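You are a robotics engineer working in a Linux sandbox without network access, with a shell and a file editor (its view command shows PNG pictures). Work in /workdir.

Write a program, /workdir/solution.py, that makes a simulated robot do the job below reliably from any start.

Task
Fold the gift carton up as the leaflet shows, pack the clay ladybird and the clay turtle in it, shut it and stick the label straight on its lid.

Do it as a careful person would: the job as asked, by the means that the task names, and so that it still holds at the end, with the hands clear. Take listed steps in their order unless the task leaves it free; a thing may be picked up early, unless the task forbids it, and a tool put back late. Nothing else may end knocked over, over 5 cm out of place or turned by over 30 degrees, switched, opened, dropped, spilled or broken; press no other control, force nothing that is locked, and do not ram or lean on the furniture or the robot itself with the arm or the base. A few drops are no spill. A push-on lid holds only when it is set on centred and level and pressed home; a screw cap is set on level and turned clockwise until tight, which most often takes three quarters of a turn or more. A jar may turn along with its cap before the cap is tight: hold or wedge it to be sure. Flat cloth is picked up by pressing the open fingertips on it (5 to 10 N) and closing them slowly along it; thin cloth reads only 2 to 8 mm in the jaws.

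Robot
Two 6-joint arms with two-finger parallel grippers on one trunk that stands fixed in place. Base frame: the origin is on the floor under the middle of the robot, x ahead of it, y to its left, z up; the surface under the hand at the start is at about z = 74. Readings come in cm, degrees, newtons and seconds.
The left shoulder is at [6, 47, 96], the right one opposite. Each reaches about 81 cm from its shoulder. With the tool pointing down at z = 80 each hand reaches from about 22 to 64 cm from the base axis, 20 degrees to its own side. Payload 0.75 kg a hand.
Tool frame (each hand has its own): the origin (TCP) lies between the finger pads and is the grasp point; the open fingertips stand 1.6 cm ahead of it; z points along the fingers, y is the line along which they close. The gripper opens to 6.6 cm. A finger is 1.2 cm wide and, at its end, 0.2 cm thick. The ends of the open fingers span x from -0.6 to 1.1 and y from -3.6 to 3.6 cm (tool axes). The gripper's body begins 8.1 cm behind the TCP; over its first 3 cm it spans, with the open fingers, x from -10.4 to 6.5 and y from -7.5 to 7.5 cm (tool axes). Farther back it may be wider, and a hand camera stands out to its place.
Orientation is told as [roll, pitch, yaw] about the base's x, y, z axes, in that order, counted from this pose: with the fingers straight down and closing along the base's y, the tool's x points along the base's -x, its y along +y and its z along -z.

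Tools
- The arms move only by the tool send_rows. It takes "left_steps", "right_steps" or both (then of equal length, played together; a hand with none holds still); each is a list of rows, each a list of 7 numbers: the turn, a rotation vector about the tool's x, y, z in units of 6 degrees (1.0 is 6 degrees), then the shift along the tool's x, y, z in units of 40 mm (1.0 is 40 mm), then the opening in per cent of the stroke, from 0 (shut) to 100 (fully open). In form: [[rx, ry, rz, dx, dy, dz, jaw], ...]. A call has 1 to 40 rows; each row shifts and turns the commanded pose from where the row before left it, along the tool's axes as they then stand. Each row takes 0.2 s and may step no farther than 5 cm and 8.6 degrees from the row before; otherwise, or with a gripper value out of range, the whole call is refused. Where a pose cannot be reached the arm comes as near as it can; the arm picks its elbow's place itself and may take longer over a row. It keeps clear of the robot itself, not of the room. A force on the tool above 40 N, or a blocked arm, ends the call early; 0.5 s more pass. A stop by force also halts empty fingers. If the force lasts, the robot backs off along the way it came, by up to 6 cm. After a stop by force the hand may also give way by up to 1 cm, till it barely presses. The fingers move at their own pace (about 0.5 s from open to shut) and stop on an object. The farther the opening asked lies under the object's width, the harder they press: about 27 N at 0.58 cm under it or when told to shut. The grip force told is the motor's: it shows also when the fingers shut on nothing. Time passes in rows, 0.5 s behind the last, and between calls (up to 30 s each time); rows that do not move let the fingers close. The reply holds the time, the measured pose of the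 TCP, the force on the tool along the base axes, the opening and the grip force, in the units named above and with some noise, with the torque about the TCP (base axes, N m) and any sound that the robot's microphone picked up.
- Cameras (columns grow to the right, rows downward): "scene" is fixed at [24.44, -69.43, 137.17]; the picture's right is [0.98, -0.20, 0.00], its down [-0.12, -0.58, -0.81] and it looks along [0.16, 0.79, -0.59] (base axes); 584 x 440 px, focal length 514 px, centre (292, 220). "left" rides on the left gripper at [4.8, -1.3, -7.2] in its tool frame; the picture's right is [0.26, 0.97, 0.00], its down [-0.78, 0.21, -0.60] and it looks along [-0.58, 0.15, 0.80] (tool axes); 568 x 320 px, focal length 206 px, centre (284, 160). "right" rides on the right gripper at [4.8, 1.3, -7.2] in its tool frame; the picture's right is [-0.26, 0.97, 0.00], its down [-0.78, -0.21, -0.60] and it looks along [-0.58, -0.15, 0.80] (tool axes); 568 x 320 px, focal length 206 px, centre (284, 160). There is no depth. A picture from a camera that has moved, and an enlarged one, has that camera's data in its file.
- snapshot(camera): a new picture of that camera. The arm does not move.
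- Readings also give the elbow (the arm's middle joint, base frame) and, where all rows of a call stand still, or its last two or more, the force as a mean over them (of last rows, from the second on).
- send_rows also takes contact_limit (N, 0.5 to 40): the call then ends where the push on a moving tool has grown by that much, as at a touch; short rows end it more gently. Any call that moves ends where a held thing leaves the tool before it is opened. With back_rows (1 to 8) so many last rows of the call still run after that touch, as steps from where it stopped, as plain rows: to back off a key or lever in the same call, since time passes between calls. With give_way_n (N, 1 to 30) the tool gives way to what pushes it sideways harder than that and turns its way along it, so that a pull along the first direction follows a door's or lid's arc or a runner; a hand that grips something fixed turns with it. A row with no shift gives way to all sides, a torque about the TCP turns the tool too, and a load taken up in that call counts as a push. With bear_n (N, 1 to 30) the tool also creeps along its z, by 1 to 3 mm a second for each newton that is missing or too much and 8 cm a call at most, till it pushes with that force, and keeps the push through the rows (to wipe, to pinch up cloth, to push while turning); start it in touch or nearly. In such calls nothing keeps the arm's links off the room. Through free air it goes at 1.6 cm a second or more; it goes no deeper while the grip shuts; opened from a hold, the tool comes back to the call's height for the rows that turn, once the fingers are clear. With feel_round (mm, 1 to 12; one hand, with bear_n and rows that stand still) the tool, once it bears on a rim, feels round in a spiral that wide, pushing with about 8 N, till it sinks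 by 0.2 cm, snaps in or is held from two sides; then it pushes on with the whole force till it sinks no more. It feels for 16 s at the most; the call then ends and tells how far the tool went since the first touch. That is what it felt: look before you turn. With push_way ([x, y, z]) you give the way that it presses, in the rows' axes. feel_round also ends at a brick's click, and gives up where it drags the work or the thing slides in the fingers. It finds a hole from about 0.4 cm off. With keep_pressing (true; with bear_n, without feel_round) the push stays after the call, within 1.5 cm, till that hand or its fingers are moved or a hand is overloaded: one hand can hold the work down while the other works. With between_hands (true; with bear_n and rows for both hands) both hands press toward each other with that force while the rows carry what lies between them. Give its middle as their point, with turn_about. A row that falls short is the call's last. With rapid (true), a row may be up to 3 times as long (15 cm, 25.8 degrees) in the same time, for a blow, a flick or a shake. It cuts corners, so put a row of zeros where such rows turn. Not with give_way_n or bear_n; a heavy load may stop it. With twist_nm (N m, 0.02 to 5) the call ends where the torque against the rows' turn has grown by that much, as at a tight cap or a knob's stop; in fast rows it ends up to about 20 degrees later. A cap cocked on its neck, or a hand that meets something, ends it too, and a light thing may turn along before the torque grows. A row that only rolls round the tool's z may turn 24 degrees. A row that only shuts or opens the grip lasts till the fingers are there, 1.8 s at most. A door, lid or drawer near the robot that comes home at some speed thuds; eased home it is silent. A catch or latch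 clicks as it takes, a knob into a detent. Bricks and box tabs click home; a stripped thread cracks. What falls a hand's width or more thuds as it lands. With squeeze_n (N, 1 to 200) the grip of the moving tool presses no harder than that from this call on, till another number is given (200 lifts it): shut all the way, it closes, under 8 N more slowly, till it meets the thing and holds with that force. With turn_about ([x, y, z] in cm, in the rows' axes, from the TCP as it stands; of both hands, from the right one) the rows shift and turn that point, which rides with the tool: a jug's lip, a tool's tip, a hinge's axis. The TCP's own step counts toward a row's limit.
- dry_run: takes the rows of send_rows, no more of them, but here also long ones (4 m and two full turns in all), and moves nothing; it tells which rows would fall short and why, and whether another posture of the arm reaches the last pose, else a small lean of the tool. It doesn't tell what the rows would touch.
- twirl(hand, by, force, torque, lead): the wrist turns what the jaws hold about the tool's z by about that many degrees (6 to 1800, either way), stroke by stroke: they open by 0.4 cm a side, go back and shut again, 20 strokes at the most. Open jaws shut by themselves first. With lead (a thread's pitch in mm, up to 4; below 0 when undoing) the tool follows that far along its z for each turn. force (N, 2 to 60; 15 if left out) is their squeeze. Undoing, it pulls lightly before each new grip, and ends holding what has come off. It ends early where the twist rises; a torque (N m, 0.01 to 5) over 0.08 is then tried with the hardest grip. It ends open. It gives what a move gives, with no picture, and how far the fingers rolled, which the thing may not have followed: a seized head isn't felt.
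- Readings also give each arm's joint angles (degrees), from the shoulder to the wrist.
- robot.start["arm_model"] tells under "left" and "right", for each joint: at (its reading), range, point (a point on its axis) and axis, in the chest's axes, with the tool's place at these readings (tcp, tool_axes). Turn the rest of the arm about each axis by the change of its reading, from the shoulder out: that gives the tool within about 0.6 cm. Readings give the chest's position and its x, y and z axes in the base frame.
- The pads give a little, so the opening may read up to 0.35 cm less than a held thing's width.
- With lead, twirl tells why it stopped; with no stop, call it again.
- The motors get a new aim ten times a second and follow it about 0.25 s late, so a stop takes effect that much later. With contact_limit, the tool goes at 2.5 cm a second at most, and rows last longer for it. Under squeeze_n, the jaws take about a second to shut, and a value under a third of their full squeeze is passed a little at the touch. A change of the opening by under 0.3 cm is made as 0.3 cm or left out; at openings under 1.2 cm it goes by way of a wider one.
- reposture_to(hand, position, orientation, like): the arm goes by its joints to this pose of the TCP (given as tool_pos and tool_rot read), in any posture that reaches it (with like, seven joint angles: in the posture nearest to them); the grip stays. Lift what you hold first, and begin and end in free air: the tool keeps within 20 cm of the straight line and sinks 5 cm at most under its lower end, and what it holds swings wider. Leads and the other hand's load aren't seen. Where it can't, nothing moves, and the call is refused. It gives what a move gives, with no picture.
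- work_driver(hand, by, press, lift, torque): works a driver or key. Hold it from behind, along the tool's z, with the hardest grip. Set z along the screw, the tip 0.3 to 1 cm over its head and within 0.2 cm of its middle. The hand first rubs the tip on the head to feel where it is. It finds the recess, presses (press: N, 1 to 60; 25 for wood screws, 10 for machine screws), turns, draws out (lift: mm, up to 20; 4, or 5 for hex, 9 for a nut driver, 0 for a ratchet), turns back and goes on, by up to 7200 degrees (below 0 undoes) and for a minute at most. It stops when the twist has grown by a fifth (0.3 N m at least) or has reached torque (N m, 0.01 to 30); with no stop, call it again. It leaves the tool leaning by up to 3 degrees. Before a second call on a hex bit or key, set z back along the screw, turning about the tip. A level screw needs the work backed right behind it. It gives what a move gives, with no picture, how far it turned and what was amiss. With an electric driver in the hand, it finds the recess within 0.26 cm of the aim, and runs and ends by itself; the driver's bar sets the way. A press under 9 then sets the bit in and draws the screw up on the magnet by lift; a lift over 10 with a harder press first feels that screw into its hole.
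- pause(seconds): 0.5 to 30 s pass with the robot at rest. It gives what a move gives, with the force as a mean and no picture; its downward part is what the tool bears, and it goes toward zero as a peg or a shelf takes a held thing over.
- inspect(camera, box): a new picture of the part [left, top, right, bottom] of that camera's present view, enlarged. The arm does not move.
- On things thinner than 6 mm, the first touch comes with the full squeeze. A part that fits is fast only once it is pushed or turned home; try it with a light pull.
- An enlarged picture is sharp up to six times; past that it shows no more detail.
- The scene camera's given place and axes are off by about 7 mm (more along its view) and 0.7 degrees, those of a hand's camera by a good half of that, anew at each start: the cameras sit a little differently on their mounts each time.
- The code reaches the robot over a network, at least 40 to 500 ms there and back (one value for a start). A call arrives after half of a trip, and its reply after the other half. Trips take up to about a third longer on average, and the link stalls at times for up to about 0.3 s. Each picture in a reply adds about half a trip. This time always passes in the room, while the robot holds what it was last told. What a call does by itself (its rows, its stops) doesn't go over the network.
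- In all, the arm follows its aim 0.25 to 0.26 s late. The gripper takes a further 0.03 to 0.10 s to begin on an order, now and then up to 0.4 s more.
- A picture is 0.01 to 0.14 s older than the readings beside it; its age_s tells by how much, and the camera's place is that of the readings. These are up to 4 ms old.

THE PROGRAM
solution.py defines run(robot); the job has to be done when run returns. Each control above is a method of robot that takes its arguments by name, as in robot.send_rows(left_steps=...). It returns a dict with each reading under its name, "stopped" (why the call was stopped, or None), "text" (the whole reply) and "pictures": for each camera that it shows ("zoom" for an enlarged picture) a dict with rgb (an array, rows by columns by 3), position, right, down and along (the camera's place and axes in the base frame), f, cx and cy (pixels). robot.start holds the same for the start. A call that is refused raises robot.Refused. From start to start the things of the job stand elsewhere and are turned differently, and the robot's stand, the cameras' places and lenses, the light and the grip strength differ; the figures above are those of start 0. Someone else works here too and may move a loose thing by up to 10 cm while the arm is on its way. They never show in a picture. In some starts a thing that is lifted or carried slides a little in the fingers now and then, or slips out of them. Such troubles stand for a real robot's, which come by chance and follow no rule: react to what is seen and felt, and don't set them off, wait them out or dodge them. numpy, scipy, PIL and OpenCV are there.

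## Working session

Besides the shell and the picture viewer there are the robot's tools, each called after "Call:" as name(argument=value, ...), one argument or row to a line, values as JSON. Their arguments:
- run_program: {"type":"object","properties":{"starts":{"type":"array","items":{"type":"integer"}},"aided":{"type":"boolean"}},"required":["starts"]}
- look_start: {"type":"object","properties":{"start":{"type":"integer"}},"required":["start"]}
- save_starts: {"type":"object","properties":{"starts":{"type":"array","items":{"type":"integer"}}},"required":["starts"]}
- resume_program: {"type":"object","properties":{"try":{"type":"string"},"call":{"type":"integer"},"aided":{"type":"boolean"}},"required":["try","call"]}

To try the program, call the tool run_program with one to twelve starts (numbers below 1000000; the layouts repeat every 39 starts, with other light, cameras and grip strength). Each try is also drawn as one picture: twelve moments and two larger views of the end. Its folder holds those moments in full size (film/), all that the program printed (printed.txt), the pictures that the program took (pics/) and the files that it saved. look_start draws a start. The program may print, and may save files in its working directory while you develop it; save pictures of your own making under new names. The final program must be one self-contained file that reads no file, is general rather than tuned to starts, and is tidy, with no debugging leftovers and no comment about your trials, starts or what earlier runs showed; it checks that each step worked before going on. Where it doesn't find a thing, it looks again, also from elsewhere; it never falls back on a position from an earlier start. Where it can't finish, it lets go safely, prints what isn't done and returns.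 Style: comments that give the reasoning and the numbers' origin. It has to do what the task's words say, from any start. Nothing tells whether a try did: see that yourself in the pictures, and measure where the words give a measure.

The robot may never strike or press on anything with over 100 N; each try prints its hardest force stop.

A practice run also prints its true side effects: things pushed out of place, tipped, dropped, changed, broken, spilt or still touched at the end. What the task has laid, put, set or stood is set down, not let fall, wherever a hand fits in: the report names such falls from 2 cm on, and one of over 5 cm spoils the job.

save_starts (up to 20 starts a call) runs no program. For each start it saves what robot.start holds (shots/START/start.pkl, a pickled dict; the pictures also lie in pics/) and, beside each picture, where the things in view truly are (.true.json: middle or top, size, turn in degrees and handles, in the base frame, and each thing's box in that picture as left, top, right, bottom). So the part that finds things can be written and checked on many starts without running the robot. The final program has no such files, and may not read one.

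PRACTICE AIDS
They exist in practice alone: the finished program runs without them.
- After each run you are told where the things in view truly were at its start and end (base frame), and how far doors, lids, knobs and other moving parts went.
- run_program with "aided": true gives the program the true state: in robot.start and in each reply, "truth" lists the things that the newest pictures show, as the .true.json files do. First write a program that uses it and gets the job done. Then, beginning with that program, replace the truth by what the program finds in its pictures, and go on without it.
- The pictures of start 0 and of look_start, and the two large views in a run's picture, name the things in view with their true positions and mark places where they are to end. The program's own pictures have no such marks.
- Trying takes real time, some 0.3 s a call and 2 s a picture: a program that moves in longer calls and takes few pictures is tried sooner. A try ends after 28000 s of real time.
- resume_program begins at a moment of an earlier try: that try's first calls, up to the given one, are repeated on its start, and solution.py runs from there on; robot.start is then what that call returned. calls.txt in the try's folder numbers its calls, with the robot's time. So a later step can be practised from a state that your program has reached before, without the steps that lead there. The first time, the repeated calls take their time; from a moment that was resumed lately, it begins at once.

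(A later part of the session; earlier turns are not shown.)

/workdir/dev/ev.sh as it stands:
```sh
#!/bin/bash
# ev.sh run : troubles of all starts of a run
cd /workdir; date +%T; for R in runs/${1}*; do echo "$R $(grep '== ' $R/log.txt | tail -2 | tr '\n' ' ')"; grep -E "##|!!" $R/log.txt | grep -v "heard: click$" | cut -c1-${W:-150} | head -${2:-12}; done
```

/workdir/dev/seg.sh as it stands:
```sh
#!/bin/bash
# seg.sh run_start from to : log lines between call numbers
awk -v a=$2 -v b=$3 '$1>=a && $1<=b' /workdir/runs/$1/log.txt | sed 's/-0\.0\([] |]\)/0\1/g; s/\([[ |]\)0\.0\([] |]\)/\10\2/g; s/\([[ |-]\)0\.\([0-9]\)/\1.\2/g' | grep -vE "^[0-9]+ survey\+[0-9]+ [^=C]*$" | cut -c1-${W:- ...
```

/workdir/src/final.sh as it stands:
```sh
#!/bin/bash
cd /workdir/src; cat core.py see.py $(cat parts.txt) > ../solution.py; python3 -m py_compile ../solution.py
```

Call:
run_program(
  starts=[73,74,75,76,77,39,42,43],
  aided=true,
)

```text
start 73: the program ran to its end; ended at 1020 s after 398 calls; force stops 0; side effects: none; picture: runs/066_start73/film.png
truly, at the start (base frame, cm): gift carton middle [38.8, 1.1, 74.7], turned -90.0 degrees; clay ladybird middle [54.9, 38.4, 75.5], turned 79.0 degrees; gift carton inside top [39.2, 1.1, 74.9], turned -90.0 degrees; clay turtle middle [59.3, 20.3, 75.5], turned 49.0 degrees; label middle [49.2, -31.0, 82.1], turned -90.0 degrees; gift carton right wall top middle [38.8, -13.5, 74.7], turned to -0.0 degrees (shut 90.0, open 0.0); gift carton right inner wall middle [38.7, -16.7, 74.7], turned to -0.0 degrees (shut 90.0, open 0.0); gift carton right outer wall middle [38.8, -10.2, 74.7], turned to 0.0 degrees (shut 90.0, open 0.0); gift carton right back ear middle [46.5, -9.1, 74.7], turned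 to 0.0 degrees (shut 90.0, open 0.0); gift carton right front ear middle [31.1, -9.0, 74.7], turned to -0.0 degrees (shut 90.0, open 0.0); gift carton right lid wing middle [54.3, -8.4, 74.7], turned to 0.0 degrees (shut 90.0, open 0.0); gift carton left inner wall middle [38.9, 18.8, 74.7], turned to -0.0 degrees (shut 90.0, open 0.0); gift carton back wall middle [46.7, 1.0, 74.7], turned to -0.0 degrees (shut 90.0, open 0.0); gift carton front wall middle [31.0, 1.1, 74.7], turned to 0.0 degrees (shut 90.0, open 0.0); blue craft board middle [46.3, 1.0, 74.3], turned -90.0 degrees; gift carton left wall top middle [38.9, 15.6, 74.7], turned to -0.0 degrees (shut 90.0, open 0.0)
truly, at the end (base frame, cm): gift carton middle [45.2, 5.2, 74.7], turned -67.0 degrees; clay ladybird middle [45.8, 2.2, 75.8], turned 19.0 degrees; gift carton inside top [45.6, 5.4, 74.9], turned -67.0 degrees; clay turtle middle [43.8, 8.0, 75.8], turned 23.0 degrees; label middle [49.2, -31.0, 82.1], turned -90.0 degrees; gift carton left lid wing middle [42.4, 11.4, 81.7], turned to 101.2 degrees (shut 90.0, open 0.0); gift carton left wall top middle [42.1, 12.6, 80.6], turned to 94.1 degrees (shut 90.0, open 0.0); gift carton tuck flap middle [40.2, 3.1, 85.9], turned to 43.4 degrees (shut 90.0, open 0.0); gift carton right lid wing middle [47.6, -1.1, 81.7], turned to 101.5 degrees (shut 90.0, open 0.0); gift carton right wall top middle [48.3, -2.2, 80.6], turned to 93.8 degrees (shut 90.0, open 0.0); gift carton left outer wall middle [42.0, 12.9, 77.7], turned to 89.6 degrees (shut 90.0, open 0.0); gift carton left inner wall middle [42.3, 12.3, 77.7], turned to 85.2 degrees (shut 90.0, open 0.0); gift carton lid middle [46.1, 5.6, 83.4], turned to 52.9 degrees (shut 90.0, open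 0.0); gift carton right outer wall middle [48.4, -2.5, 77.7], turned to 89.6 degrees (shut 90.0, open 0.0); gift carton front wall middle [40.7, 3.3, 77.7], turned to 90.8 degrees (shut 90.0, open 0.0); gift carton back wall middle [49.7, 7.1, 77.7], turned to 91.1 degrees (shut 90.0, open 0.0)
truly, parts that move: gift carton right wall top turns from 90 (shut) to 0 (open) degrees: -0 at the start, -0 to 95.5 on the way, 93.8 at the end; gift carton right inner wall turns from 90 (shut) to 0 (open) degrees: -0 at the start, -0 to 110.3 on the way, 85.4 at the end; gift carton right outer wall turns from 90 (shut) to 0 (open) degrees: 0 at the start, -4.4 to 91.5 on the way, 89.6 at the end; gift carton right back ear turns from 90 (shut) to 0 (open) degrees: 0 at the start, -0.9 to 172 on the way, 89.4 at the end; gift carton right front ear turns from 90 (shut) to 0 (open) degrees: -0 at the start, -1.2 to 172 on the way, 89.4 at the end; gift carton right lid wing turns from 90 (shut) to 0 (open) degrees: 0 at the start, -3.4 to 172 on the way, 101.5 at the end; gift carton left inner wall turns from 90 (shut) to 0 (open) degrees: -0 at the start, -0 to 109.3 on the way, 85.2 at the end; gift carton back wall turns from 90 (shut) to 0 (open) degrees: -0 at the start, -0 to 136 on the way, 91.1 at the end
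Stopped: the lid did not stay shut. Not done: shut the lid, stick the label on, see that the label is straight.

start 74: the program ran to its end; ended at 654 s after 244 calls; force stops 0; side effects: gift front is still touched; gift left inner is still touched; picture: runs/066_start74/film.png
truly, at the start (base frame, cm): gift carton middle [28.6, -5.1, 74.7], turned -90.0 degrees; clay ladybird middle [42.0, 31.8, 75.5], turned -106.0 degrees; gift carton inside top [29.0, -5.1, 74.9], turned -90.0 degrees; clay turtle middle [29.0, 32.7, 75.5], turned -77.0 degrees; label middle [39.0, -37.1, 82.1], turned -90.0 degrees; gift carton right back ear middle [36.3, -15.2, 74.7], turned to 0.0 degrees (shut 90.0, open 0.0); gift carton right outer wall middle [28.5, -16.4, 74.7], turned to 0.0 degrees (shut 90.0, open 0.0); gift carton right wall top middle [28.5, -19.7, 74.7], turned to -0.0 degrees (shut 90.0, open 0.0); gift carton back wall middle [36.5, -5.1, 74.7], turned to -0.0 degrees (shut 90.0, open 0.0); blue craft board middle [36.1, -5.1, 74.3], turned -90.0 degrees; gift carton right inner wall middle [28.5, -22.8, 74.7], turned to -0.0 degrees (shut 90.0, open 0.0); gift carton right lid wing middle [44.1, -14.5, 74.7], turned to 0.0 degrees (shut 90.0, open 0.0); gift carton right front ear middle [20.9, -15.2, 74.7], turned to -0.0 degrees (shut 90.0, open 0.0); gift carton lid middle [44.1, -5.1, 74.7], turned to -0.0 degrees (shut 90.0, open 0.0); gift carton front wall middle [20.8, -5.0, 74.7], turned to 0.0 degrees (shut 90.0, open 0.0); gift carton left back ear middle [36.3, 5.0, 74.7], turned to 0.0 degrees (shut 90.0, open 0.0)
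truly, at the end (base frame, cm): gift carton middle [37.3, 15.4, 97.7], turned 50.0 degrees; clay ladybird middle [35.7, 17.2, 98.3], turned -79.0 degrees; gift carton inside top [37.0, 15.7, 97.7], turned 50.0 degrees; clay turtle middle [33.4, 14.0, 98.5], turned -51.0 degrees; label middle [39.0, -37.1, 82.1], turned -90.0 degrees; gift carton front wall middle [40.8, 12.6, 101.4], turned to 86.3 degrees (shut 90.0, open 0.0); gift carton left inner wall middle [32.1, 10.0, 100.8], turned to 84.3 degrees (shut 90.0, open 0.0); gift carton left front ear middle [34.1, 7.8, 101.3], turned to 89.3 degrees (shut 90.0, open 0.0); gift carton left outer wall middle [31.6, 9.4, 100.9], turned to 89.4 degrees (shut 90.0, open 0.0); gift carton left wall top middle [31.5, 10.1, 103.7], turned to 95.0 degrees (shut 90.0, open 0.0); gift carton back wall middle [33.3, 18.9, 99.7], turned to 89.4 degrees (shut 90.0, open 0.0); gift carton lid middle [32.3, 20.1, 107.2], turned to -0.4 degrees (shut 90.0, open 0.0); gift carton right inner wall middle [41.9, 21.7, 100.4], turned to 85.6 degrees (shut 90.0, open 0.0); gift carton right wall top middle [41.8, 22.4, 103.2], turned to 93.7 degrees (shut 90.0, open 0.0); gift carton right back ear middle [40.0, 23.7, 99.7], turned to 89.4 degrees (shut 90.0, open 0.0); gift carton left lid wing middle [26.3, 12.9, 107.5], turned to 1.3 degrees (shut 90.0, open 0.0)
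truly, parts that move: gift carton right back ear turns from 90 (shut) to 0 (open) degrees: 0 at the start, -1.7 to 172 on the way, 89.4 at the end; gift carton right outer wall turns from 90 (shut) to 0 (open) degrees: 0 at the start, -5.4 to 91.7 on the way, 89.5 at the end; gift carton right wall top turns from 90 (shut) to 0 (open) degrees: -0 at the start, -0 to 94.9 on the way, 93.7 at the end; gift carton back wall turns from 90 (shut) to 0 (open) degrees: -0 at the start, -0 to 136.3 on the way, 89.4 at the end; gift carton right inner wall turns from 90 (shut) to 0 (open) degrees: -0 at the start, -0 to 109.5 on the way, 85.6 at the end; gift carton right lid wing turns from 90 (shut) to 0 (open) degrees: 0 at the start, -2.7 to 2.1 on the way, 1.2 at the end; gift carton right front ear turns from 90 (shut) to 0 (open) degrees: -0 at the start, -1.2 to 172 on the way, 89.4 at the end; gift carton lid turns from 90 (shut) to 0 (open) degrees: -0 at the start, -5 to 0.2 on the way, -0.4 at the end
Stopped: the turtle was not found. Not done: pack the turtle, bend the tuck flap and the left wing, bend the right wing, shut the lid, stick the label on, see that the label is straight.

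start 75: the program ran to its end; ended at 941 s after 393 calls; force stops 0; side effects: none; picture: runs/066_start75/film.png
truly, at the start (base frame, cm): gift carton middle [34.0, -2.0, 74.7], turned -90.0 degrees; clay ladybird middle [55.4, 20.1, 75.5], turned 11.0 degrees; gift carton inside top [34.4, -2.0, 74.9], turned -90.0 degrees; clay turtle middle [39.9, 32.4, 75.5], turned 98.0 degrees; label middle [44.5, -34.0, 82.1], turned -90.0 degrees; gift carton left inner wall middle [34.0, 15.8, 74.7], turned to -0.0 degrees (shut 90.0, open 0.0); gift carton left wall top middle [34.0, 12.6, 74.7], turned to -0.0 degrees (shut 90.0, open 0.0); gift carton left outer wall middle [34.0, 9.3, 74.7], turned to 0.0 degrees (shut 90.0, open 0.0); gift carton left back ear middle [41.7, 8.1, 74.7], turned to 0.0 degrees (shut 90.0, open 0.0); gift carton left front ear middle [26.3, 8.1, 74.7], turned to -0.0 degrees (shut 90.0, open 0.0); gift carton left lid wing middle [49.5, 7.3, 74.7], turned to 0.0 degrees (shut 90.0, open 0.0); gift carton back wall middle [41.9, -2.0, 74.7], turned to -0.0 degrees (shut 90.0, open 0.0); gift carton right front ear middle [26.3, -12.1, 74.7], turned to -0.0 degrees (shut 90.0, open 0.0); blue craft board middle [41.5, -2.0, 74.3], turned -90.0 degrees; gift carton right outer wall middle [34.0, -13.3, 74.7], turned to 0.0 degrees (shut 90.0, open 0.0); gift carton right wall top middle [34.0, -16.6, 74.7], turned to -0.0 degrees (shut 90.0, open 0.0)
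truly, at the end (base frame, cm): gift carton middle [44.9, 5.9, 74.7], turned -66.0 degrees; clay ladybird middle [46.3, 3.5, 75.8], turned 44.0 degrees; gift carton inside top [45.2, 6.0, 74.9], turned -66.0 degrees; clay turtle middle [43.1, 8.2, 75.8], turned -156.0 degrees; label middle [44.5, -34.0, 82.1], turned -90.0 degrees; gift carton left lid wing middle [41.8, 12.0, 81.7], turned to 100.5 degrees (shut 90.0, open 0.0); gift carton left wall top middle [41.6, 13.2, 80.6], turned to 94.0 degrees (shut 90.0, open 0.0); gift carton tuck flap middle [39.9, 3.7, 85.9], turned to 42.3 degrees (shut 90.0, open 0.0); gift carton right lid wing middle [47.4, -0.5, 81.7], turned to 100.4 degrees (shut 90.0, open 0.0); gift carton right wall top middle [48.1, -1.4, 80.6], turned to 93.8 degrees (shut 90.0, open 0.0); gift carton left outer wall middle [41.5, 13.5, 77.7], turned to 89.6 degrees (shut 90.0, open 0.0); gift carton lid middle [45.7, 6.3, 83.4], turned to 52.9 degrees (shut 90.0, open 0.0); gift carton right outer wall middle [48.3, -1.7, 77.7], turned to 89.6 degrees (shut 90.0, open 0.0); blue craft board middle [41.4, -2.0, 74.3], turned -90.0 degrees; gift carton front wall middle [40.4, 3.9, 77.7], turned to 90.7 degrees (shut 90.0, open 0.0); gift carton back wall middle [49.3, 7.9, 77.7], turned to 91.1 degrees (shut 90.0, open 0.0)
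truly, parts that move: gift carton left inner wall turns from 90 (shut) to 0 (open) degrees: -0 at the start, -0.4 to 108.7 on the way, 85.3 at the end; gift carton left wall top turns from 90 (shut) to 0 (open) degrees: -0 at the start, -0.7 to 98.8 on the way, 94 at the end; gift carton left outer wall turns from 90 (shut) to 0 (open) degrees: 0 at the start, -2.6 to 90.5 on the way, 89.6 at the end; gift carton left back ear turns from 90 (shut) to 0 (open) degrees: 0 at the start, -5.5 to 172 on the way, 89.4 at the end; gift carton left front ear turns from 90 (shut) to 0 (open) degrees: -0 at the start, -3.3 to 172 on the way, 89.4 at the end; gift carton left lid wing turns from 90 (shut) to 0 (open) degrees: 0 at the start, -3.9 to 172 on the way, 100.5 at the end; gift carton back wall turns from 90 (shut) to 0 (open) degrees: -0 at the start, -0 to 135.5 on the way, 91.1 at the end; gift carton right front ear turns from 90 (shut) to 0 (open) degrees: -0 at the start, -1.3 to 172 on the way, 89.4 at the end
Stopped: the lid did not stay shut. Not done: shut the lid, stick the label on, see that the label is straight.

start 76: the program ran to its end; ended at 899 s after 407 calls; force stops 0; side effects: none; picture: runs/066_start76/film.png
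truly, at the start (base frame, cm): gift carton middle [34.0, -2.0, 74.7], turned -90.0 degrees; clay ladybird middle [48.5, 23.0, 75.5], turned 95.0 degrees; gift carton inside top [34.4, -2.0, 74.9], turned -90.0 degrees; clay turtle middle [36.9, 35.3, 75.5], turned 6.0 degrees; label middle [44.5, -34.0, 82.1], turned -90.0 degrees; gift carton left inner wall middle [34.0, 15.8, 74.7], turned to -0.0 degrees (shut 90.0, open 0.0); gift carton left wall top middle [34.0, 12.6, 74.7], turned to -0.0 degrees (shut 90.0, open 0.0); gift carton left outer wall middle [34.0, 9.3, 74.7], turned to 0.0 degrees (shut 90.0, open 0.0); gift carton left back ear middle [41.7, 8.1, 74.7], turned to 0.0 degrees (shut 90.0, open 0.0); gift carton right front ear middle [26.3, -12.1, 74.7], turned to -0.0 degrees (shut 90.0, open 0.0); gift carton left front ear middle [26.3, 8.1, 74.7], turned to -0.0 degrees (shut 90.0, open 0.0); gift carton front wall middle [26.2, -2.0, 74.7], turned to 0.0 degrees (shut 90.0, open 0.0); gift carton right outer wall middle [34.0, -13.3, 74.7], turned to 0.0 degrees (shut 90.0, open 0.0); gift carton right wall top middle [34.0, -16.6, 74.7], turned to -0.0 degrees (shut 90.0, open 0.0); gift carton left lid wing middle [49.5, 7.3, 74.7], turned to 0.0 degrees (shut 90.0, open 0.0); gift carton right inner wall middle [34.0, -19.8, 74.7], turned to -0.0 degrees (shut 90.0, open 0.0)
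truly, at the end (base frame, cm): gift carton middle [46.9, 6.4, 74.7], turned -65.0 degrees; clay ladybird middle [48.0, 3.5, 75.8], turned -155.0 degrees; gift carton inside top [47.2, 6.6, 74.9], turned -65.0 degrees; clay turtle middle [46.5, 9.1, 75.8], turned 8.0 degrees; label middle [44.5, -34.0, 82.1], turned -90.0 degrees; gift carton left lid wing middle [43.7, 12.5, 81.7], turned to 99.5 degrees (shut 90.0, open 0.0); gift carton left wall top middle [43.4, 13.7, 80.6], turned to 93.8 degrees (shut 90.0, open 0.0); gift carton tuck flap middle [41.9, 4.1, 85.9], turned to 42.5 degrees (shut 90.0, open 0.0); gift carton left outer wall middle [43.3, 14.0, 77.7], turned to 89.6 degrees (shut 90.0, open 0.0); gift carton right lid wing middle [49.5, 0.2, 81.7], turned to 100.6 degrees (shut 90.0, open 0.0); gift carton left inner wall middle [43.6, 13.3, 77.7], turned to 85.5 degrees (shut 90.0, open 0.0); gift carton right wall top middle [50.3, -0.8, 80.6], turned to 94.0 degrees (shut 90.0, open 0.0); gift carton lid middle [47.7, 6.8, 83.4], turned to 52.8 degrees (shut 90.0, open 0.0); gift carton right outer wall middle [50.4, -1.1, 77.7], turned to 89.6 degrees (shut 90.0, open 0.0); blue craft board middle [41.4, -1.9, 74.3], turned -90.0 degrees; gift carton front wall middle [42.5, 4.3, 77.7], turned to 90.7 degrees (shut 90.0, open 0.0)
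truly, parts that move: gift carton left inner wall turns from 90 (shut) to 0 (open) degrees: -0 at the start, -0.3 to 109.6 on the way, 85.5 at the end; gift carton left wall top turns from 90 (shut) to 0 (open) degrees: -0 at the start, -0.6 to 98.8 on the way, 93.8 at the end; gift carton left outer wall turns from 90 (shut) to 0 (open) degrees: 0 at the start, -2.5 to 90.6 on the way, 89.6 at the end; gift carton left back ear turns from 90 (shut) to 0 (open) degrees: 0 at the start, -1.4 to 172 on the way, 89.4 at the end; gift carton right front ear turns from 90 (shut) to 0 (open) degrees: -0 at the start, -1.2 to 172 on the way, 89.4 at the end; gift carton left front ear turns from 90 (shut) to 0 (open) degrees: -0 at the start, -6.8 to 172 on the way, 89.4 at the end; gift carton front wall turns from 90 (shut) to 0 (open) degrees: 0 at the start, 0 to 139.8 on the way, 90.7 at the end; gift carton right outer wall turns from 90 (shut) to 0 (open) degrees: 0 at the start, -5.1 to 91.2 on the way, 89.6 at the end
Stopped: the lid did not stay shut. Not done: shut the lid, stick the label on, see that the label is straight.

start 77: the program ran to its end; ended at 801 s after 313 calls; force stops 0; side effects: none; picture: runs/066_start77/film.png
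truly, at the start (base frame, cm): gift carton middle [29.0, 8.0, 74.7], turned -90.0 degrees; clay ladybird middle [43.3, 28.2, 75.5], turned -81.0 degrees; gift carton inside top [29.4, 8.0, 74.9], turned -90.0 degrees; clay turtle middle [50.4, 37.4, 75.5], turned 12.0 degrees; label middle [39.5, -24.0, 82.1], turned -90.0 degrees; gift carton right back ear middle [36.7, -2.1, 74.7], turned to 0.0 degrees (shut 90.0, open 0.0); gift carton right outer wall middle [29.0, -3.3, 74.7], turned to 0.0 degrees (shut 90.0, open 0.0); gift carton right wall top middle [29.0, -6.6, 74.7], turned to -0.0 degrees (shut 90.0, open 0.0); gift carton right inner wall middle [29.0, -9.8, 74.7], turned to -0.0 degrees (shut 90.0, open 0.0); gift carton right lid wing middle [44.5, -1.3, 74.7], turned to 0.0 degrees (shut 90.0, open 0.0); gift carton back wall middle [36.9, 8.0, 74.7], turned to -0.0 degrees (shut 90.0, open 0.0); blue craft board middle [36.5, 8.0, 74.3], turned -90.0 degrees; gift carton right front ear middle [21.3, -2.1, 74.7], turned to -0.0 degrees (shut 90.0, open 0.0); gift carton lid middle [44.5, 8.0, 74.7], turned to -0.0 degrees (shut 90.0, open 0.0); gift carton front wall middle [21.2, 8.0, 74.7], turned to 0.0 degrees (shut 90.0, open 0.0); label feeder middle [44.1, -24.0, 78.3], turned -90.0 degrees
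truly, at the end (base frame, cm): gift carton middle [38.0, 8.1, 74.7], turned -94.0 degrees; clay ladybird middle [38.5, 5.6, 75.8], turned -4.0 degrees; gift carton inside top [38.4, 8.0, 74.9], turned -94.0 degrees; clay turtle middle [38.6, 10.5, 75.8], turned -7.0 degrees; label middle [39.5, -24.0, 82.1], turned -90.0 degrees; gift carton right lid wing middle [42.3, -1.6, 85.4], turned to 1.2 degrees (shut 90.0, open 0.0); gift carton tuck flap middle [41.0, 7.9, 91.8], turned to 51.2 degrees (shut 90.0, open 0.0); gift carton right wall top middle [37.5, 0.1, 80.6], turned to 94.0 degrees (shut 90.0, open 0.0); gift carton lid middle [43.0, 7.7, 85.4], turned to -0.8 degrees (shut 90.0, open 0.0); gift carton right outer wall middle [37.4, -0.3, 77.7], turned to 89.5 degrees (shut 90.0, open 0.0); gift carton front wall middle [33.0, 8.4, 77.7], turned to 88.7 degrees (shut 90.0, open 0.0); gift carton left lid wing middle [41.3, 14.6, 85.4], turned to 100.8 degrees (shut 90.0, open 0.0); gift carton back wall middle [42.9, 7.7, 77.7], turned to 89.9 degrees (shut 90.0, open 0.0); label feeder middle [44.1, -24.0, 78.3], turned -90.0 degrees; blue craft board middle [36.4, 8.0, 74.3], turned -90.0 degrees; gift carton left inner wall middle [38.6, 17.0, 80.6], turned to 65.2 degrees (shut 90.0, open 0.0)
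truly, parts that move: gift carton right back ear turns from 90 (shut) to 0 (open) degrees: 0 at the start, -0.9 to 172 on the way, 89.4 at the end; gift carton right outer wall turns from 90 (shut) to 0 (open) degrees: 0 at the start, -5.1 to 90.6 on the way, 89.5 at the end; gift carton right wall top turns from 90 (shut) to 0 (open) degrees: -0 at the start, -0 to 95.7 on the way, 94 at the end; gift carton right inner wall turns from 90 (shut) to 0 (open) degrees: -0 at the start, -0 to 110.2 on the way, 85.2 at the end; gift carton right lid wing turns from 90 (shut) to 0 (open) degrees: 0 at the start, -2.2 to 1.2 on the way, 1.2 at the end; gift carton back wall turns from 90 (shut) to 0 (open) degrees: -0 at the start, -0 to 135.9 on the way, 89.9 at the end; gift carton right front ear turns from 90 (shut) to 0 (open) degrees: -0 at the start, -1.3 to 172 on the way, 89.4 at the end; gift carton lid turns from 90 (shut) to 0 (open) degrees: -0 at the start, -12 to 1.4 on the way, -0.8 at the end
Stopped: the jaws missed the card. Not done: bend the right wing, shut the lid, stick the label on, see that the label is straight.

start 39: the program ran to its end; ended at 739 s after 264 calls; force stops 2, the hardest at 40 N; side effects: none; picture: runs/066_start39/film.png
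truly, at the start (base frame, cm): gift carton middle [28.6, 1.7, 74.7], turned -90.0 degrees; clay ladybird middle [40.0, 39.9, 75.5], turned 72.0 degrees; gift carton inside top [29.0, 1.7, 74.9], turned -90.0 degrees; clay turtle middle [25.7, 32.9, 75.5], turned 55.0 degrees; label middle [39.0, -30.4, 82.1], turned -90.0 degrees; gift carton right outer wall middle [28.6, -9.6, 74.7], turned to 0.0 degrees (shut 90.0, open 0.0); gift carton right front ear middle [20.9, -8.4, 74.7], turned to -0.0 degrees (shut 90.0, open 0.0); gift carton right wall top middle [28.6, -12.9, 74.7], turned to -0.0 degrees (shut 90.0, open 0.0); gift carton right back ear middle [36.3, -8.5, 74.7], turned to 0.0 degrees (shut 90.0, open 0.0); gift carton front wall middle [20.8, 1.7, 74.7], turned to 0.0 degrees (shut 90.0, open 0.0); gift carton right inner wall middle [28.6, -16.1, 74.7], turned to -0.0 degrees (shut 90.0, open 0.0); gift carton back wall middle [36.5, 1.6, 74.7], turned to -0.0 degrees (shut 90.0, open 0.0); blue craft board middle [36.1, 1.6, 74.3], turned -90.0 degrees; gift carton right lid wing middle [44.1, -7.8, 74.7], turned to 0.0 degrees (shut 90.0, open 0.0); gift carton lid middle [44.2, 1.6, 74.7], turned to -0.0 degrees (shut 90.0, open 0.0); gift carton left inner wall middle [28.7, 19.4, 74.7], turned to -0.0 degrees (shut 90.0, open 0.0)
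truly, at the end (base frame, cm): gift carton middle [31.7, -7.5, 74.7], turned -79.0 degrees; clay ladybird middle [39.9, 40.0, 75.5], turned 72.0 degrees; gift carton inside top [32.1, -7.4, 74.9], turned -79.0 degrees; clay turtle middle [51.3, 31.6, 75.5], turned 47.0 degrees; label middle [39.0, -30.4, 82.1], turned -90.0 degrees; gift carton tuck flap middle [33.0, -7.2, 90.9], turned to -63.5 degrees (shut 90.0, open 0.0); gift carton right lid wing middle [36.0, -16.2, 84.7], turned to -1.3 degrees (shut 90.0, open 0.0); gift carton lid middle [34.1, -7.0, 84.7], turned to 31.9 degrees (shut 90.0, open 0.0); gift carton right wall top middle [33.2, -15.4, 80.7], turned to 86.9 degrees (shut 90.0, open 0.0); gift carton right back ear middle [36.0, -14.8, 77.6], turned to 89.4 degrees (shut 90.0, open 0.0); gift carton right outer wall middle [33.3, -15.7, 77.7], turned to 89.5 degrees (shut 90.0, open 0.0); gift carton right inner wall middle [33.2, -15.0, 77.8], turned to 92.4 degrees (shut 90.0, open 0.0); gift carton back wall middle [36.5, -6.5, 77.7], turned to 89.5 degrees (shut 90.0, open 0.0); gift carton left lid wing middle [32.2, 2.1, 84.7], turned to 1.0 degrees (shut 90.0, open 0.0); label feeder middle [43.6, -30.4, 78.3], turned -90.0 degrees; gift carton front wall middle [26.8, -8.5, 77.7], turned to 88.6 degrees (shut 90.0, open 0.0)
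truly, parts that move: gift carton right outer wall turns from 90 (shut) to 0 (open) degrees: 0 at the start, -4.1 to 90.6 on the way, 89.5 at the end; gift carton right front ear turns from 90 (shut) to 0 (open) degrees: -0 at the start, -1.3 to 172 on the way, 89.4 at the end; gift carton right wall top turns from 90 (shut) to 0 (open) degrees: -0 at the start, -0 to 88.3 on the way, 86.9 at the end; gift carton right back ear turns from 90 (shut) to 0 (open) degrees: 0 at the start, -1.8 to 172 on the way, 89.4 at the end; gift carton front wall turns from 90 (shut) to 0 (open) degrees: 0 at the start, 0 to 138.2 on the way, 88.6 at the end; gift carton right inner wall turns from 90 (shut) to 0 (open) degrees: -0 at the start, -0 to 110.5 on the way, 92.4 at the end; gift carton back wall turns from 90 (shut) to 0 (open) degrees: -0 at the start, -0 to 136.6 on the way, 89.5 at the end; gift carton right lid wing turns from 90 (shut) to 0 (open) degrees: 0 at the start, -2.5 to 1.4 on the way, -1.3 at the end
Stopped: stopped in row 11 (left hand): the force on the tool passed its limit at 40 N (the readings are from after the stop); the commanded pose is now the measured one. Not done: fold the left side wall, pack the ladybird, pack the turtle, bend the tuck flap and the left wing, bend the right wing, shut the lid, stick the label on, see that the label is straight.

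start 42: the program ran to its end; ended at 1046 s after 416 calls; force stops 1, the hardest at 48 N; side effects: gift label is still touched; picture: runs/066_start42/film.png
truly, at the start (base frame, cm): gift carton middle [33.5, 0.1, 74.7], turned -90.0 degrees; clay ladybird middle [50.1, 21.9, 75.5], turned -81.0 degrees; gift carton inside top [33.9, 0.1, 74.9], turned -90.0 degrees; clay turtle middle [49.0, 34.8, 75.5], turned -90.0 degrees; label middle [43.9, -32.0, 82.1], turned -90.0 degrees; gift carton left inner wall middle [33.6, 17.8, 74.7], turned to -0.0 degrees (shut 90.0, open 0.0); gift carton right outer wall middle [33.4, -11.2, 74.7], turned to 0.0 degrees (shut 90.0, open 0.0); gift carton left wall top middle [33.5, 14.6, 74.7], turned to -0.0 degrees (shut 90.0, open 0.0); gift carton right wall top middle [33.4, -14.5, 74.7], turned to -0.0 degrees (shut 90.0, open 0.0); gift carton left back ear middle [41.2, 10.2, 74.7], turned to 0.0 degrees (shut 90.0, open 0.0); gift carton right inner wall middle [33.4, -17.7, 74.7], turned to -0.0 degrees (shut 90.0, open 0.0); gift carton left outer wall middle [33.5, 11.4, 74.7], turned to 0.0 degrees (shut 90.0, open 0.0); gift carton right front ear middle [25.7, -10.0, 74.7], turned to -0.0 degrees (shut 90.0, open 0.0); gift carton right back ear middle [41.1, -10.1, 74.7], turned to 0.0 degrees (shut 90.0, open 0.0); gift carton left lid wing middle [49.1, 9.3, 74.7], turned to 0.0 degrees (shut 90.0, open 0.0); gift carton left front ear middle [25.8, 10.2, 74.7], turned to -0.0 degrees (shut 90.0, open 0.0)
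truly, at the end (base frame, cm): label middle [42.0, -15.3, 94.0], turned 110.0 degrees; gift carton right wall top middle [39.6, -2.2, 80.6], turned to 94.0 degrees (shut 90.0, open 0.0); gift carton right outer wall middle [39.7, -2.5, 77.7], turned to 89.6 degrees (shut 90.0, open 0.0); gift carton right lid wing middle [39.5, -1.0, 78.3], turned to 100.9 degrees (shut 90.0, open 0.0); gift carton right inner wall middle [39.5, -1.8, 77.7], turned to 85.3 degrees (shut 90.0, open 0.0); gift carton lid middle [38.0, 5.6, 80.4], turned to 91.5 degrees (shut 90.0, open 0.0); blue craft board middle [40.9, 0.0, 74.3], turned -90.0 degrees; gift carton front wall middle [33.1, 4.6, 77.7], turned to 89.2 degrees (shut 90.0, open 0.0); gift carton back wall middle [42.7, 6.6, 77.7], turned to 91.3 degrees (shut 90.0, open 0.0); label feeder middle [48.4, -32.0, 78.3], turned -90.0 degrees; gift carton left wall top middle [36.3, 13.5, 80.6], turned to 93.6 degrees (shut 90.0, open 0.0); gift carton left inner wall middle [36.4, 13.1, 77.7], turned to 85.7 degrees (shut 90.0, open 0.0); gift carton left outer wall middle [36.2, 13.8, 77.7], turned to 89.5 degrees (shut 90.0, open 0.0); leaflet middle [76.3, -1.9, 87.3], turned -87.0 degrees
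truly, parts that move: gift carton left inner wall turns from 90 (shut) to 0 (open) degrees: -0 at the start, -0 to 117.5 on the way, 85.7 at the end; gift carton right outer wall turns from 90 (shut) to 0 (open) degrees: 0 at the start, -5.3 to 90.3 on the way, 89.6 at the end; gift carton left wall top turns from 90 (shut) to 0 (open) degrees: -0 at the start, -0 to 98.6 on the way, 93.6 at the end; gift carton right wall top turns from 90 (shut) to 0 (open) degrees: -0 at the start, -0 to 95.4 on the way, 94 at the end; gift carton left back ear turns from 90 (shut) to 0 (open) degrees: 0 at the start, -1.3 to 172 on the way, 89.4 at the end; gift carton right inner wall turns from 90 (shut) to 0 (open) degrees: -0 at the start, -0 to 109.4 on the way, 85.3 at the end; gift carton left outer wall turns from 90 (shut) to 0 (open) degrees: 0 at the start, -2.7 to 90.5 on the way, 89.5 at the end; gift carton right front ear turns from 90 (shut) to 0 (open) degrees: -0 at the start, -1.3 to 172 on the way, 89.7 at the end
Stopped: the label is not straight on a shut lid. Not done: see that the label is straight.

start 43: the program ran to its end; ended at 651 s after 233 calls; force stops 1, the hardest at 50 N; side effects: none; picture: runs/066_start43/film.png
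truly, at the start (base frame, cm): gift carton middle [33.6, 15.4, 74.7], turned -91.0 degrees; clay ladybird middle [46.3, 38.0, 75.5], turned 106.0 degrees; gift carton inside top [34.0, 15.3, 74.9], turned -91.0 degrees; clay turtle middle [39.0, 53.6, 75.5], turned -89.0 degrees; label middle [43.8, -16.8, 82.1], turned -91.0 degrees; gift carton right wall top middle [33.4, 0.8, 74.7], turned to -0.0 degrees (shut 90.0, open 0.0); gift carton right outer wall middle [33.5, 4.1, 74.7], turned to 0.0 degrees (shut 90.0, open 0.0); gift carton right inner wall middle [33.4, -2.4, 74.7], turned to -0.0 degrees (shut 90.0, open 0.0); gift carton right back ear middle [41.2, 5.1, 74.7], turned to 0.0 degrees (shut 90.0, open 0.0); gift carton right front ear middle [25.8, 5.3, 74.7], turned to -0.0 degrees (shut 90.0, open 0.0); gift carton right lid wing middle [49.0, 5.8, 74.7], turned to 0.0 degrees (shut 90.0, open 0.0); gift carton back wall middle [41.5, 15.3, 74.7], turned to -0.0 degrees (shut 90.0, open 0.0); blue craft board middle [41.1, 15.3, 74.3], turned -91.0 degrees; gift carton front wall middle [25.8, 15.4, 74.7], turned to 0.0 degrees (shut 90.0, open 0.0); gift carton lid middle [49.1, 15.2, 74.7], turned to -0.0 degrees (shut 90.0, open 0.0); label feeder middle [48.4, -16.8, 78.3], turned -91.0 degrees
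truly, at the end (base frame, cm): gift carton middle [36.8, 15.8, 74.7], turned -99.0 degrees; clay ladybird middle [50.4, 42.6, 75.5], turned 105.0 degrees; gift carton inside top [37.2, 15.7, 74.9], turned -99.0 degrees; clay turtle middle [39.0, 53.6, 75.5], turned -89.0 degrees; label middle [43.6, -17.1, 82.1], turned -89.0 degrees; gift carton right lid wing middle [43.3, 5.3, 84.9], turned to 1.3 degrees (shut 90.0, open 0.0); gift carton right inner wall middle [35.0, 4.6, 81.4], turned to 73.7 degrees (shut 90.0, open 0.0); gift carton left lid wing middle [46.3, 23.7, 84.9], turned to 1.1 degrees (shut 90.0, open 0.0); gift carton right wall top middle [34.7, 3.0, 78.9], turned to 15.3 degrees (shut 90.0, open 0.0); gift carton left front ear middle [34.6, 24.6, 78.0], turned to 81.9 degrees (shut 90.0, open 0.0); gift carton tuck flap middle [47.1, 14.1, 91.8], turned to -0.0 degrees (shut 90.0, open 0.0); gift carton left back ear middle [41.9, 23.4, 78.1], turned to 81.8 degrees (shut 90.0, open 0.0); gift carton right back ear middle [39.2, 7.2, 78.1], turned to 88.2 degrees (shut 90.0, open 0.0); gift carton right outer wall middle [35.1, 5.4, 76.7], turned to 40.9 degrees (shut 90.0, open 0.0); gift carton left inner wall middle [39.7, 33.3, 74.8], turned to -0.0 degrees (shut 90.0, open 0.0); gift carton left wall top middle [39.2, 30.2, 74.8], turned to 0.0 degrees (shut 90.0, open 0.0)
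truly, parts that move: gift carton right wall top turns from 90 (shut) to 0 (open) degrees: -0 at the start, -0 to 87.4 on the way, 15.3 at the end; gift carton right outer wall turns from 90 (shut) to 0 (open) degrees: 0 at the start, -5.8 to 90.4 on the way, 40.9 at the end; gift carton right inner wall turns from 90 (shut) to 0 (open) degrees: -0 at the start, -0 to 136.1 on the way, 73.7 at the end; gift carton right back ear turns from 90 (shut) to 0 (open) degrees: 0 at the start, 0 to 172 on the way, 88.2 at the end; gift carton right front ear turns from 90 (shut) to 0 (open) degrees: -0 at the start, -1.2 to 172 on the way, 89.7 at the end; gift carton right lid wing turns from 90 (shut) to 0 (open) degrees: 0 at the start, -1.1 to 1.4 on the way, 1.3 at the end; gift carton back wall turns from 90 (shut) to 0 (open) degrees: -0 at the start, -0 to 135 on the way, 72.3 at the end; gift carton front wall turns from 90 (shut) to 0 (open) degrees: 0 at the start, 0 to 137.3 on the way, 74.9 at the end
Stopped: the right side's tab did not click home. Not done: fold the right side wall, fold the left side wall, pack the ladybird, pack the turtle, bend the tuck flap and the left wing, bend the right wing, shut the lid, stick the label on, see that the label is straight.
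```

```bash
cd /workdir; src/final.sh; W=120 dev/ev.sh 066 14; grep -n "STEP shut_lid" runs/066_start75/log.txt
```

```text
01:54:07
runs/066_start39 181 == STEP fold_side left t=496 01:27:11 264 == END t=739 01:32:53 
202 ## FAULT latch
208 ## Upset fold_side+19 the left side's tab did not click home
229 ## Upset fold_side+19 the left side's tab did not click home
238 !! stopped in row 16 (right hand): the force on the tool passed its limit at 40 N (the readings are from after the s
239 !! stopped (left hand): the held thing left the tool; the commanded pose is now the measured one
240 ## Upset force_side+21 stopped in row 16 (right hand): the force on the tool passed its limit at 40 N (the readings 
260 !! stopped in row 11 (left hand): the force on the tool passed its limit at 40 N (the readings are from after the st
262 ## Upset drag+10 stopped in row 11 (left hand): the force on the tool passed its limit at 40 N (the readings are fro
263 ## Failed attempt+8 stopped in row 11 (left hand): the force on the tool passed its limit at 40 N (the readings are 
runs/066_start42 406 == STEP check_label t=1020 01:41:03 416 == END t=1046 01:41:35 
179 !! stopped in row 10 (left hand): the held thing left the tool; the commanded pose is now the measured one
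183 ## FAULT latch
189 ## Upset fold_side+19 the left side's tab did not click home
201 !! stopped in row 1 (left hand): the held thing left the tool; the commanded pose is now the measured one
205 !! stopped in row 4 (left hand): the force on the tool passed its limit at 48 N (the readings are from after the sto
207 ## Upset force_side+23 stopped in row 4 (left hand): the force on the tool passed its limit at 48 N (the readings ar
330 !! stopped in row 3 (left hand): the held thing left the tool; the commanded pose is now the measured one
335 !! stopped in row 3 (left hand): the held thing left the tool; the commanded pose is now the measured one
363 ## FAULT label
363 ## Upset stick_label+32 the label is not in the jaws
415 ## Failed check_label+9 the label is not straight on a shut lid
runs/066_start43 144 == STEP fold_side right t=392 01:24:53 233 == END t=650 01:30:43 
167 ## FAULT latch
173 ## Upset fold_side+19 the right side's tab did not click home
185 !! stopped in row 5 (right hand): the force on the tool passed its limit at 50 N (the readings are from after the st
187 ## Upset force_side+23 stopped in row 5 (right hand): the force on the tool passed its limit at 50 N (the readings a
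210 ## Upset fold_side+19 the right side's tab did not click home
233 ## Upset fold_side+19 the right side's tab did not click home
233 ## Failed attempt+8 the right side's tab did not click home
runs/066_start73 309 == STEP shut_lid t=879 01:37:02 398 == END t=1019 01:40:01 
203 ## FAULT drop
206 ## Upset set_down+3 slipped
309 ## FAULT tuck
329 ## Upset shut_lid+43 the lid did not stay shut
352 ## Upset shut_lid+43 the lid did not stay shut
375 ## Upset shut_lid+43 the lid did not stay shut
398 ## Upset shut_lid+43 the lid did not stay shut
398 ## Failed attempt+8 the lid did not stay shut
runs/066_start74 209 == STEP pack turtle t=566 01:30:05 244 == END t=654 01:32:11 
222 ## FAULT drop
225 ## Upset set_down+3 slipped
244 ## Failed seek_animal+16 the turtle was not found
runs/066_start75 304 == STEP shut_lid t=818 01:35:34 393 == END t=940 01:38:28 
199 ## FAULT drop
202 ## Upset set_down+3 slipped
304 ## FAULT tuck
324 ## Upset shut_lid+43 the lid did not stay shut
347 ## Upset shut_lid+43 the lid did not stay shut
370 ## Upset shut_lid+43 the lid did not stay shut
393 ## Upset shut_lid+43 the lid did not stay shut
393 ## Failed attempt+8 the lid did not stay shut
runs/066_start76 314 == STEP shut_lid t=787 01:35:04 407 == END t=899 01:37:47 
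226 ## FAULT drop
229 ## Upset set_down+3 slipped
314 ## FAULT tuck
336 ## Upset shut_lid+43 the lid did not stay shut
359 ## Upset shut_lid+43 the lid did not stay shut
384 ## Upset shut_lid+43 the lid did not stay shut
407 ## Upset shut_lid+43 the lid did not stay shut
407 ## Failed attempt+8 the lid did not stay shut
runs/066_start77 285 == STEP bend_flaps right t=731 01:33:57 313 == END t=801 01:34:56 
199 !! stopped in row 3 (left hand): the held thing left the tool; the commanded pose is now the measured one
200 !! REFUSED reposture_to it found no way there; nothing moved
201 !! REFUSED reposture_to it found no way there; nothing moved
203 ## FAULT latch
287 ## Upset glance+5 the carton was moved
293 ## Upset glance+5 the carton was moved
302 ## Upset anchor+4 the jaws missed the card
311 ## Upset anchor+4 the jaws missed the card
312 ## Failed attempt+8 the jaws missed the card
265:304 == STEP shut_lid t=818 01:35:34
```

```bash
cd /workdir; W=130 dev/seg.sh 066_start75 311 347; echo; W=150 dev/seg.sh 066_start74 222 236; echo; W=170 dev/seg.sh 066_start77 201 214
```

```text
311 shut_lid+36 l[-1.0 -.1 10.3|.2 -.3 .6|g6.39] lid=41
313 shut_lid+36 l[-1.3 -.1 10.0|.1 -.4 1.0|g6.39] lid=44
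315 shut_lid+36 l[-1.6 -.1 9.2|-.1 -.6 1.0|g6.39] lid=52 tf=84
316 shut_lid+36 l[-2.3 -.1 7.6|-.4 -.8 .7|g6.39] lid=69 tf=75
317 shut_lid+36 l[-2.0 .2 6.5|-.2 -.6 .3|g6.42] lid=78 tf=72 C[39.8 5.2 74.7 10.0 0]
318 shut_lid+36 l[-2.0 .3 6.5|-.1 -.4 .4|g6.14] 
319 shut_lid+39 l[-2.7 .5 6.4|.3 .5 -.3|g6.57] lid=80 tf=53 C[39.6 5.4 74.7 11.0 0]
320 shut_lid+40 l[-2.8 .6 6.3|.3 .6 0|g6.54] fw=90 lid=86 tf=34
321 shut_lid+41 l[-3.2 .1 14.0|.1 0 -.2|g6.54] lid=50 tf=44
324 >> fit .1s 39.0 5.4 10.5 moved -.1 .5 .6 err -.48 .11 -.53 mis .149 lid 49/50
324 ## Upset shut_lid+43 the lid did not stay shut
327 >> fit .1s 39.1 5.5 10.7 moved .1 0 .2 err -.38 .16 -.33 mis .015 lid 52/50 tuck 42/44
328 shut_lid+28 l[.1 11.9 16.6|0 .1 0|g6.54] 
329 shut_lid+29 l[-2.3 0 16.6|-.1 0 .0|g6.54] 
331 shut_lid+31 l[-1.2 -.2 10.3|-.2 -.2 0|g6.17] lid=56 tf=48 C[40.0 5.3 74.7 10.0 0]
332 shut_lid+36 l[-.1 0 10.8|-.1 -.2 0|g6.14] lid=51 C[40.2 5.4 74.7 10.0 0]
334 shut_lid+36 l[-.7 .1 9.8|-.1 -.2 0|g5.86] lid=60 C[40.7 5.5 74.7 9.0 0]
336 shut_lid+36 l[-.5 0 9.1|-.2 -.2 -.1|g5.39] lid=65 C[41.5 5.5 74.7 11.0 0]
338 shut_lid+36 l[.1 -.2 8.9|-.2 -.3 .1|g5.36] lid=67 C[42.2 5.5 74.7 12.0 0]
339 shut_lid+36 l[-.2 -.3 7.8|-.1 -.3 .2|g5.36] lid=75 C[42.4 5.5 74.7 13.0 0]
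340 shut_lid+36 l[-.6 -.3 6.9|-.1 -.2 .2|g5.36] lid=80 tf=51
341 shut_lid+36 l[-.8 -.5 6.7|.1 -.3 .4|g5.36] 
342 shut_lid+39 l[-2.1 -.4 6.4|.1 .4 -.4|g6.57] lid=83 C[41.6 5.6 74.7 14.0 0]
343 shut_lid+40 l[-2.3 -.5 6.3|0 .4 .1|g6.54] lid=87 tf=30
344 shut_lid+41 l[-2.3 -.8 14.0|.1 .1 -.2|g6.57] lid=52 tf=42 C[41.3 5.4 74.7 14.0 0]
347 >> fit .1s 40.9 5.4 14.3 moved 1.8 -.1 3.6 err -.38 -.04 .27 mis .146 lid 53/52
347 ## Upset shut_lid+43 the lid did not stay shut

222 pack+13 l[.3 2.7 4.5|.1 .1 0|g3.71] 
222 ## FAULT drop
223 set_down+2 l[-1.1 3.3 1.5|.1 -.3 .6|g3.71]  C[34.5 1.2 74.7 -4.0 0]
224 set_down+5 l[-1.1 3.4 1.5|.1 -.2 .6|g3.89] 
225 set_down+6 l[-1.2 3.7 5.6|0 .1 -.3|g3.89]  C[34.3 1.7 78.9 -4.0 1.0]
225 ## Upset set_down+3 slipped
226 let_go+9 l[-2.3 7.8 20.7|.1 -.1 -.1|g3.93] bw=89 C[33.2 5.8 93.9 -3.0 2.0]
227 survey+4 l[.7 18.3 21.5|-.1 -.1 -.2|g3.93] r[-.8 -18.3 21.7|-.1 .1 0|g6.60]  C[37.9 18.9 94.4 8.0 34.0]
229 >> fit .2s 44.9 22.3 -28.4 moved 9.5 21.6 -30.8 err 6.97 3.40 -36.40 mis .103 lid -19/-0
230 view_of+9 l[-19.8 3.0 24.4|-.1 -.1 0|g3.93]  C[29.8 36.8 97.4 -22.0 9.0]
231 >> turtle None False true 26.5 34.2 98.3 -32.0
232 >> turtle None False true 26.5 34.2 98.3 -32.0
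233 view_of+9 l[-3.4 6.6 24.4|.1 .2 0|g3.93]  C[45.7 32.1 97.4 -16.0 10.0]
234 >> turtle None False true 42.7 29.2 98.2 -27.0
235 view_of+9 l[-16.2 5.0 24.4|0 -.1 0|g3.93] fw=87 C[33.8 36.9 97.5 -17.0 10.0]
236 >> turtle None False true 30.7 34.0 98.3 -28.0

201 !! REFUSED reposture_to it found no way there; nothing moved
202 roll_side+19 l[-.4 8.0 1.6|.1 -.1 0|g0.99] lbe=90 lfe=90 liw=109 lwt=71 riw=86
203 roll_side+20 l[-.5 8.0 1.6|0 -.1 0|g0.92] 
203 ## FAULT latch
204 latch_side+3 l[-2.4 11.3 9.6|0 .0 -.2|g6.04] liw=107 rwt=95 C[34.7 10.6 75.3 0 4.0]
205 let_go+9 l[-3.6 15.7 24.6|-.2 0 -.1|g6.60] 
206 let_go+9 r[-1.4 -12.3 16.3|0 .1 -.4|g6.58] rwt=93 C[35.0 9.9 74.7 0 .0]
209 >> fit .1s 34.5 9.6 -.5 moved -.8 .1 .2 err -.48 -.28 -.50 mis .016 lo 92/90 li 65/108
210 press_rim+5 l[-1.5 7.7 8.4|0 -.1 -.1|g0.00] 
211 press_rim+5 l[-1.6 7.8 8.4|-.1 0 -.1|g0.00] 
212 press_rim+6 l[-1.6 7.8 9.0|-.1 0 0|g0.00] 
213 let_go+9 l[-3.0 13.1 23.7|-.1 0 -.2|g0.00] 
213 == STEP pack ladybird t=551 01:29:38
```

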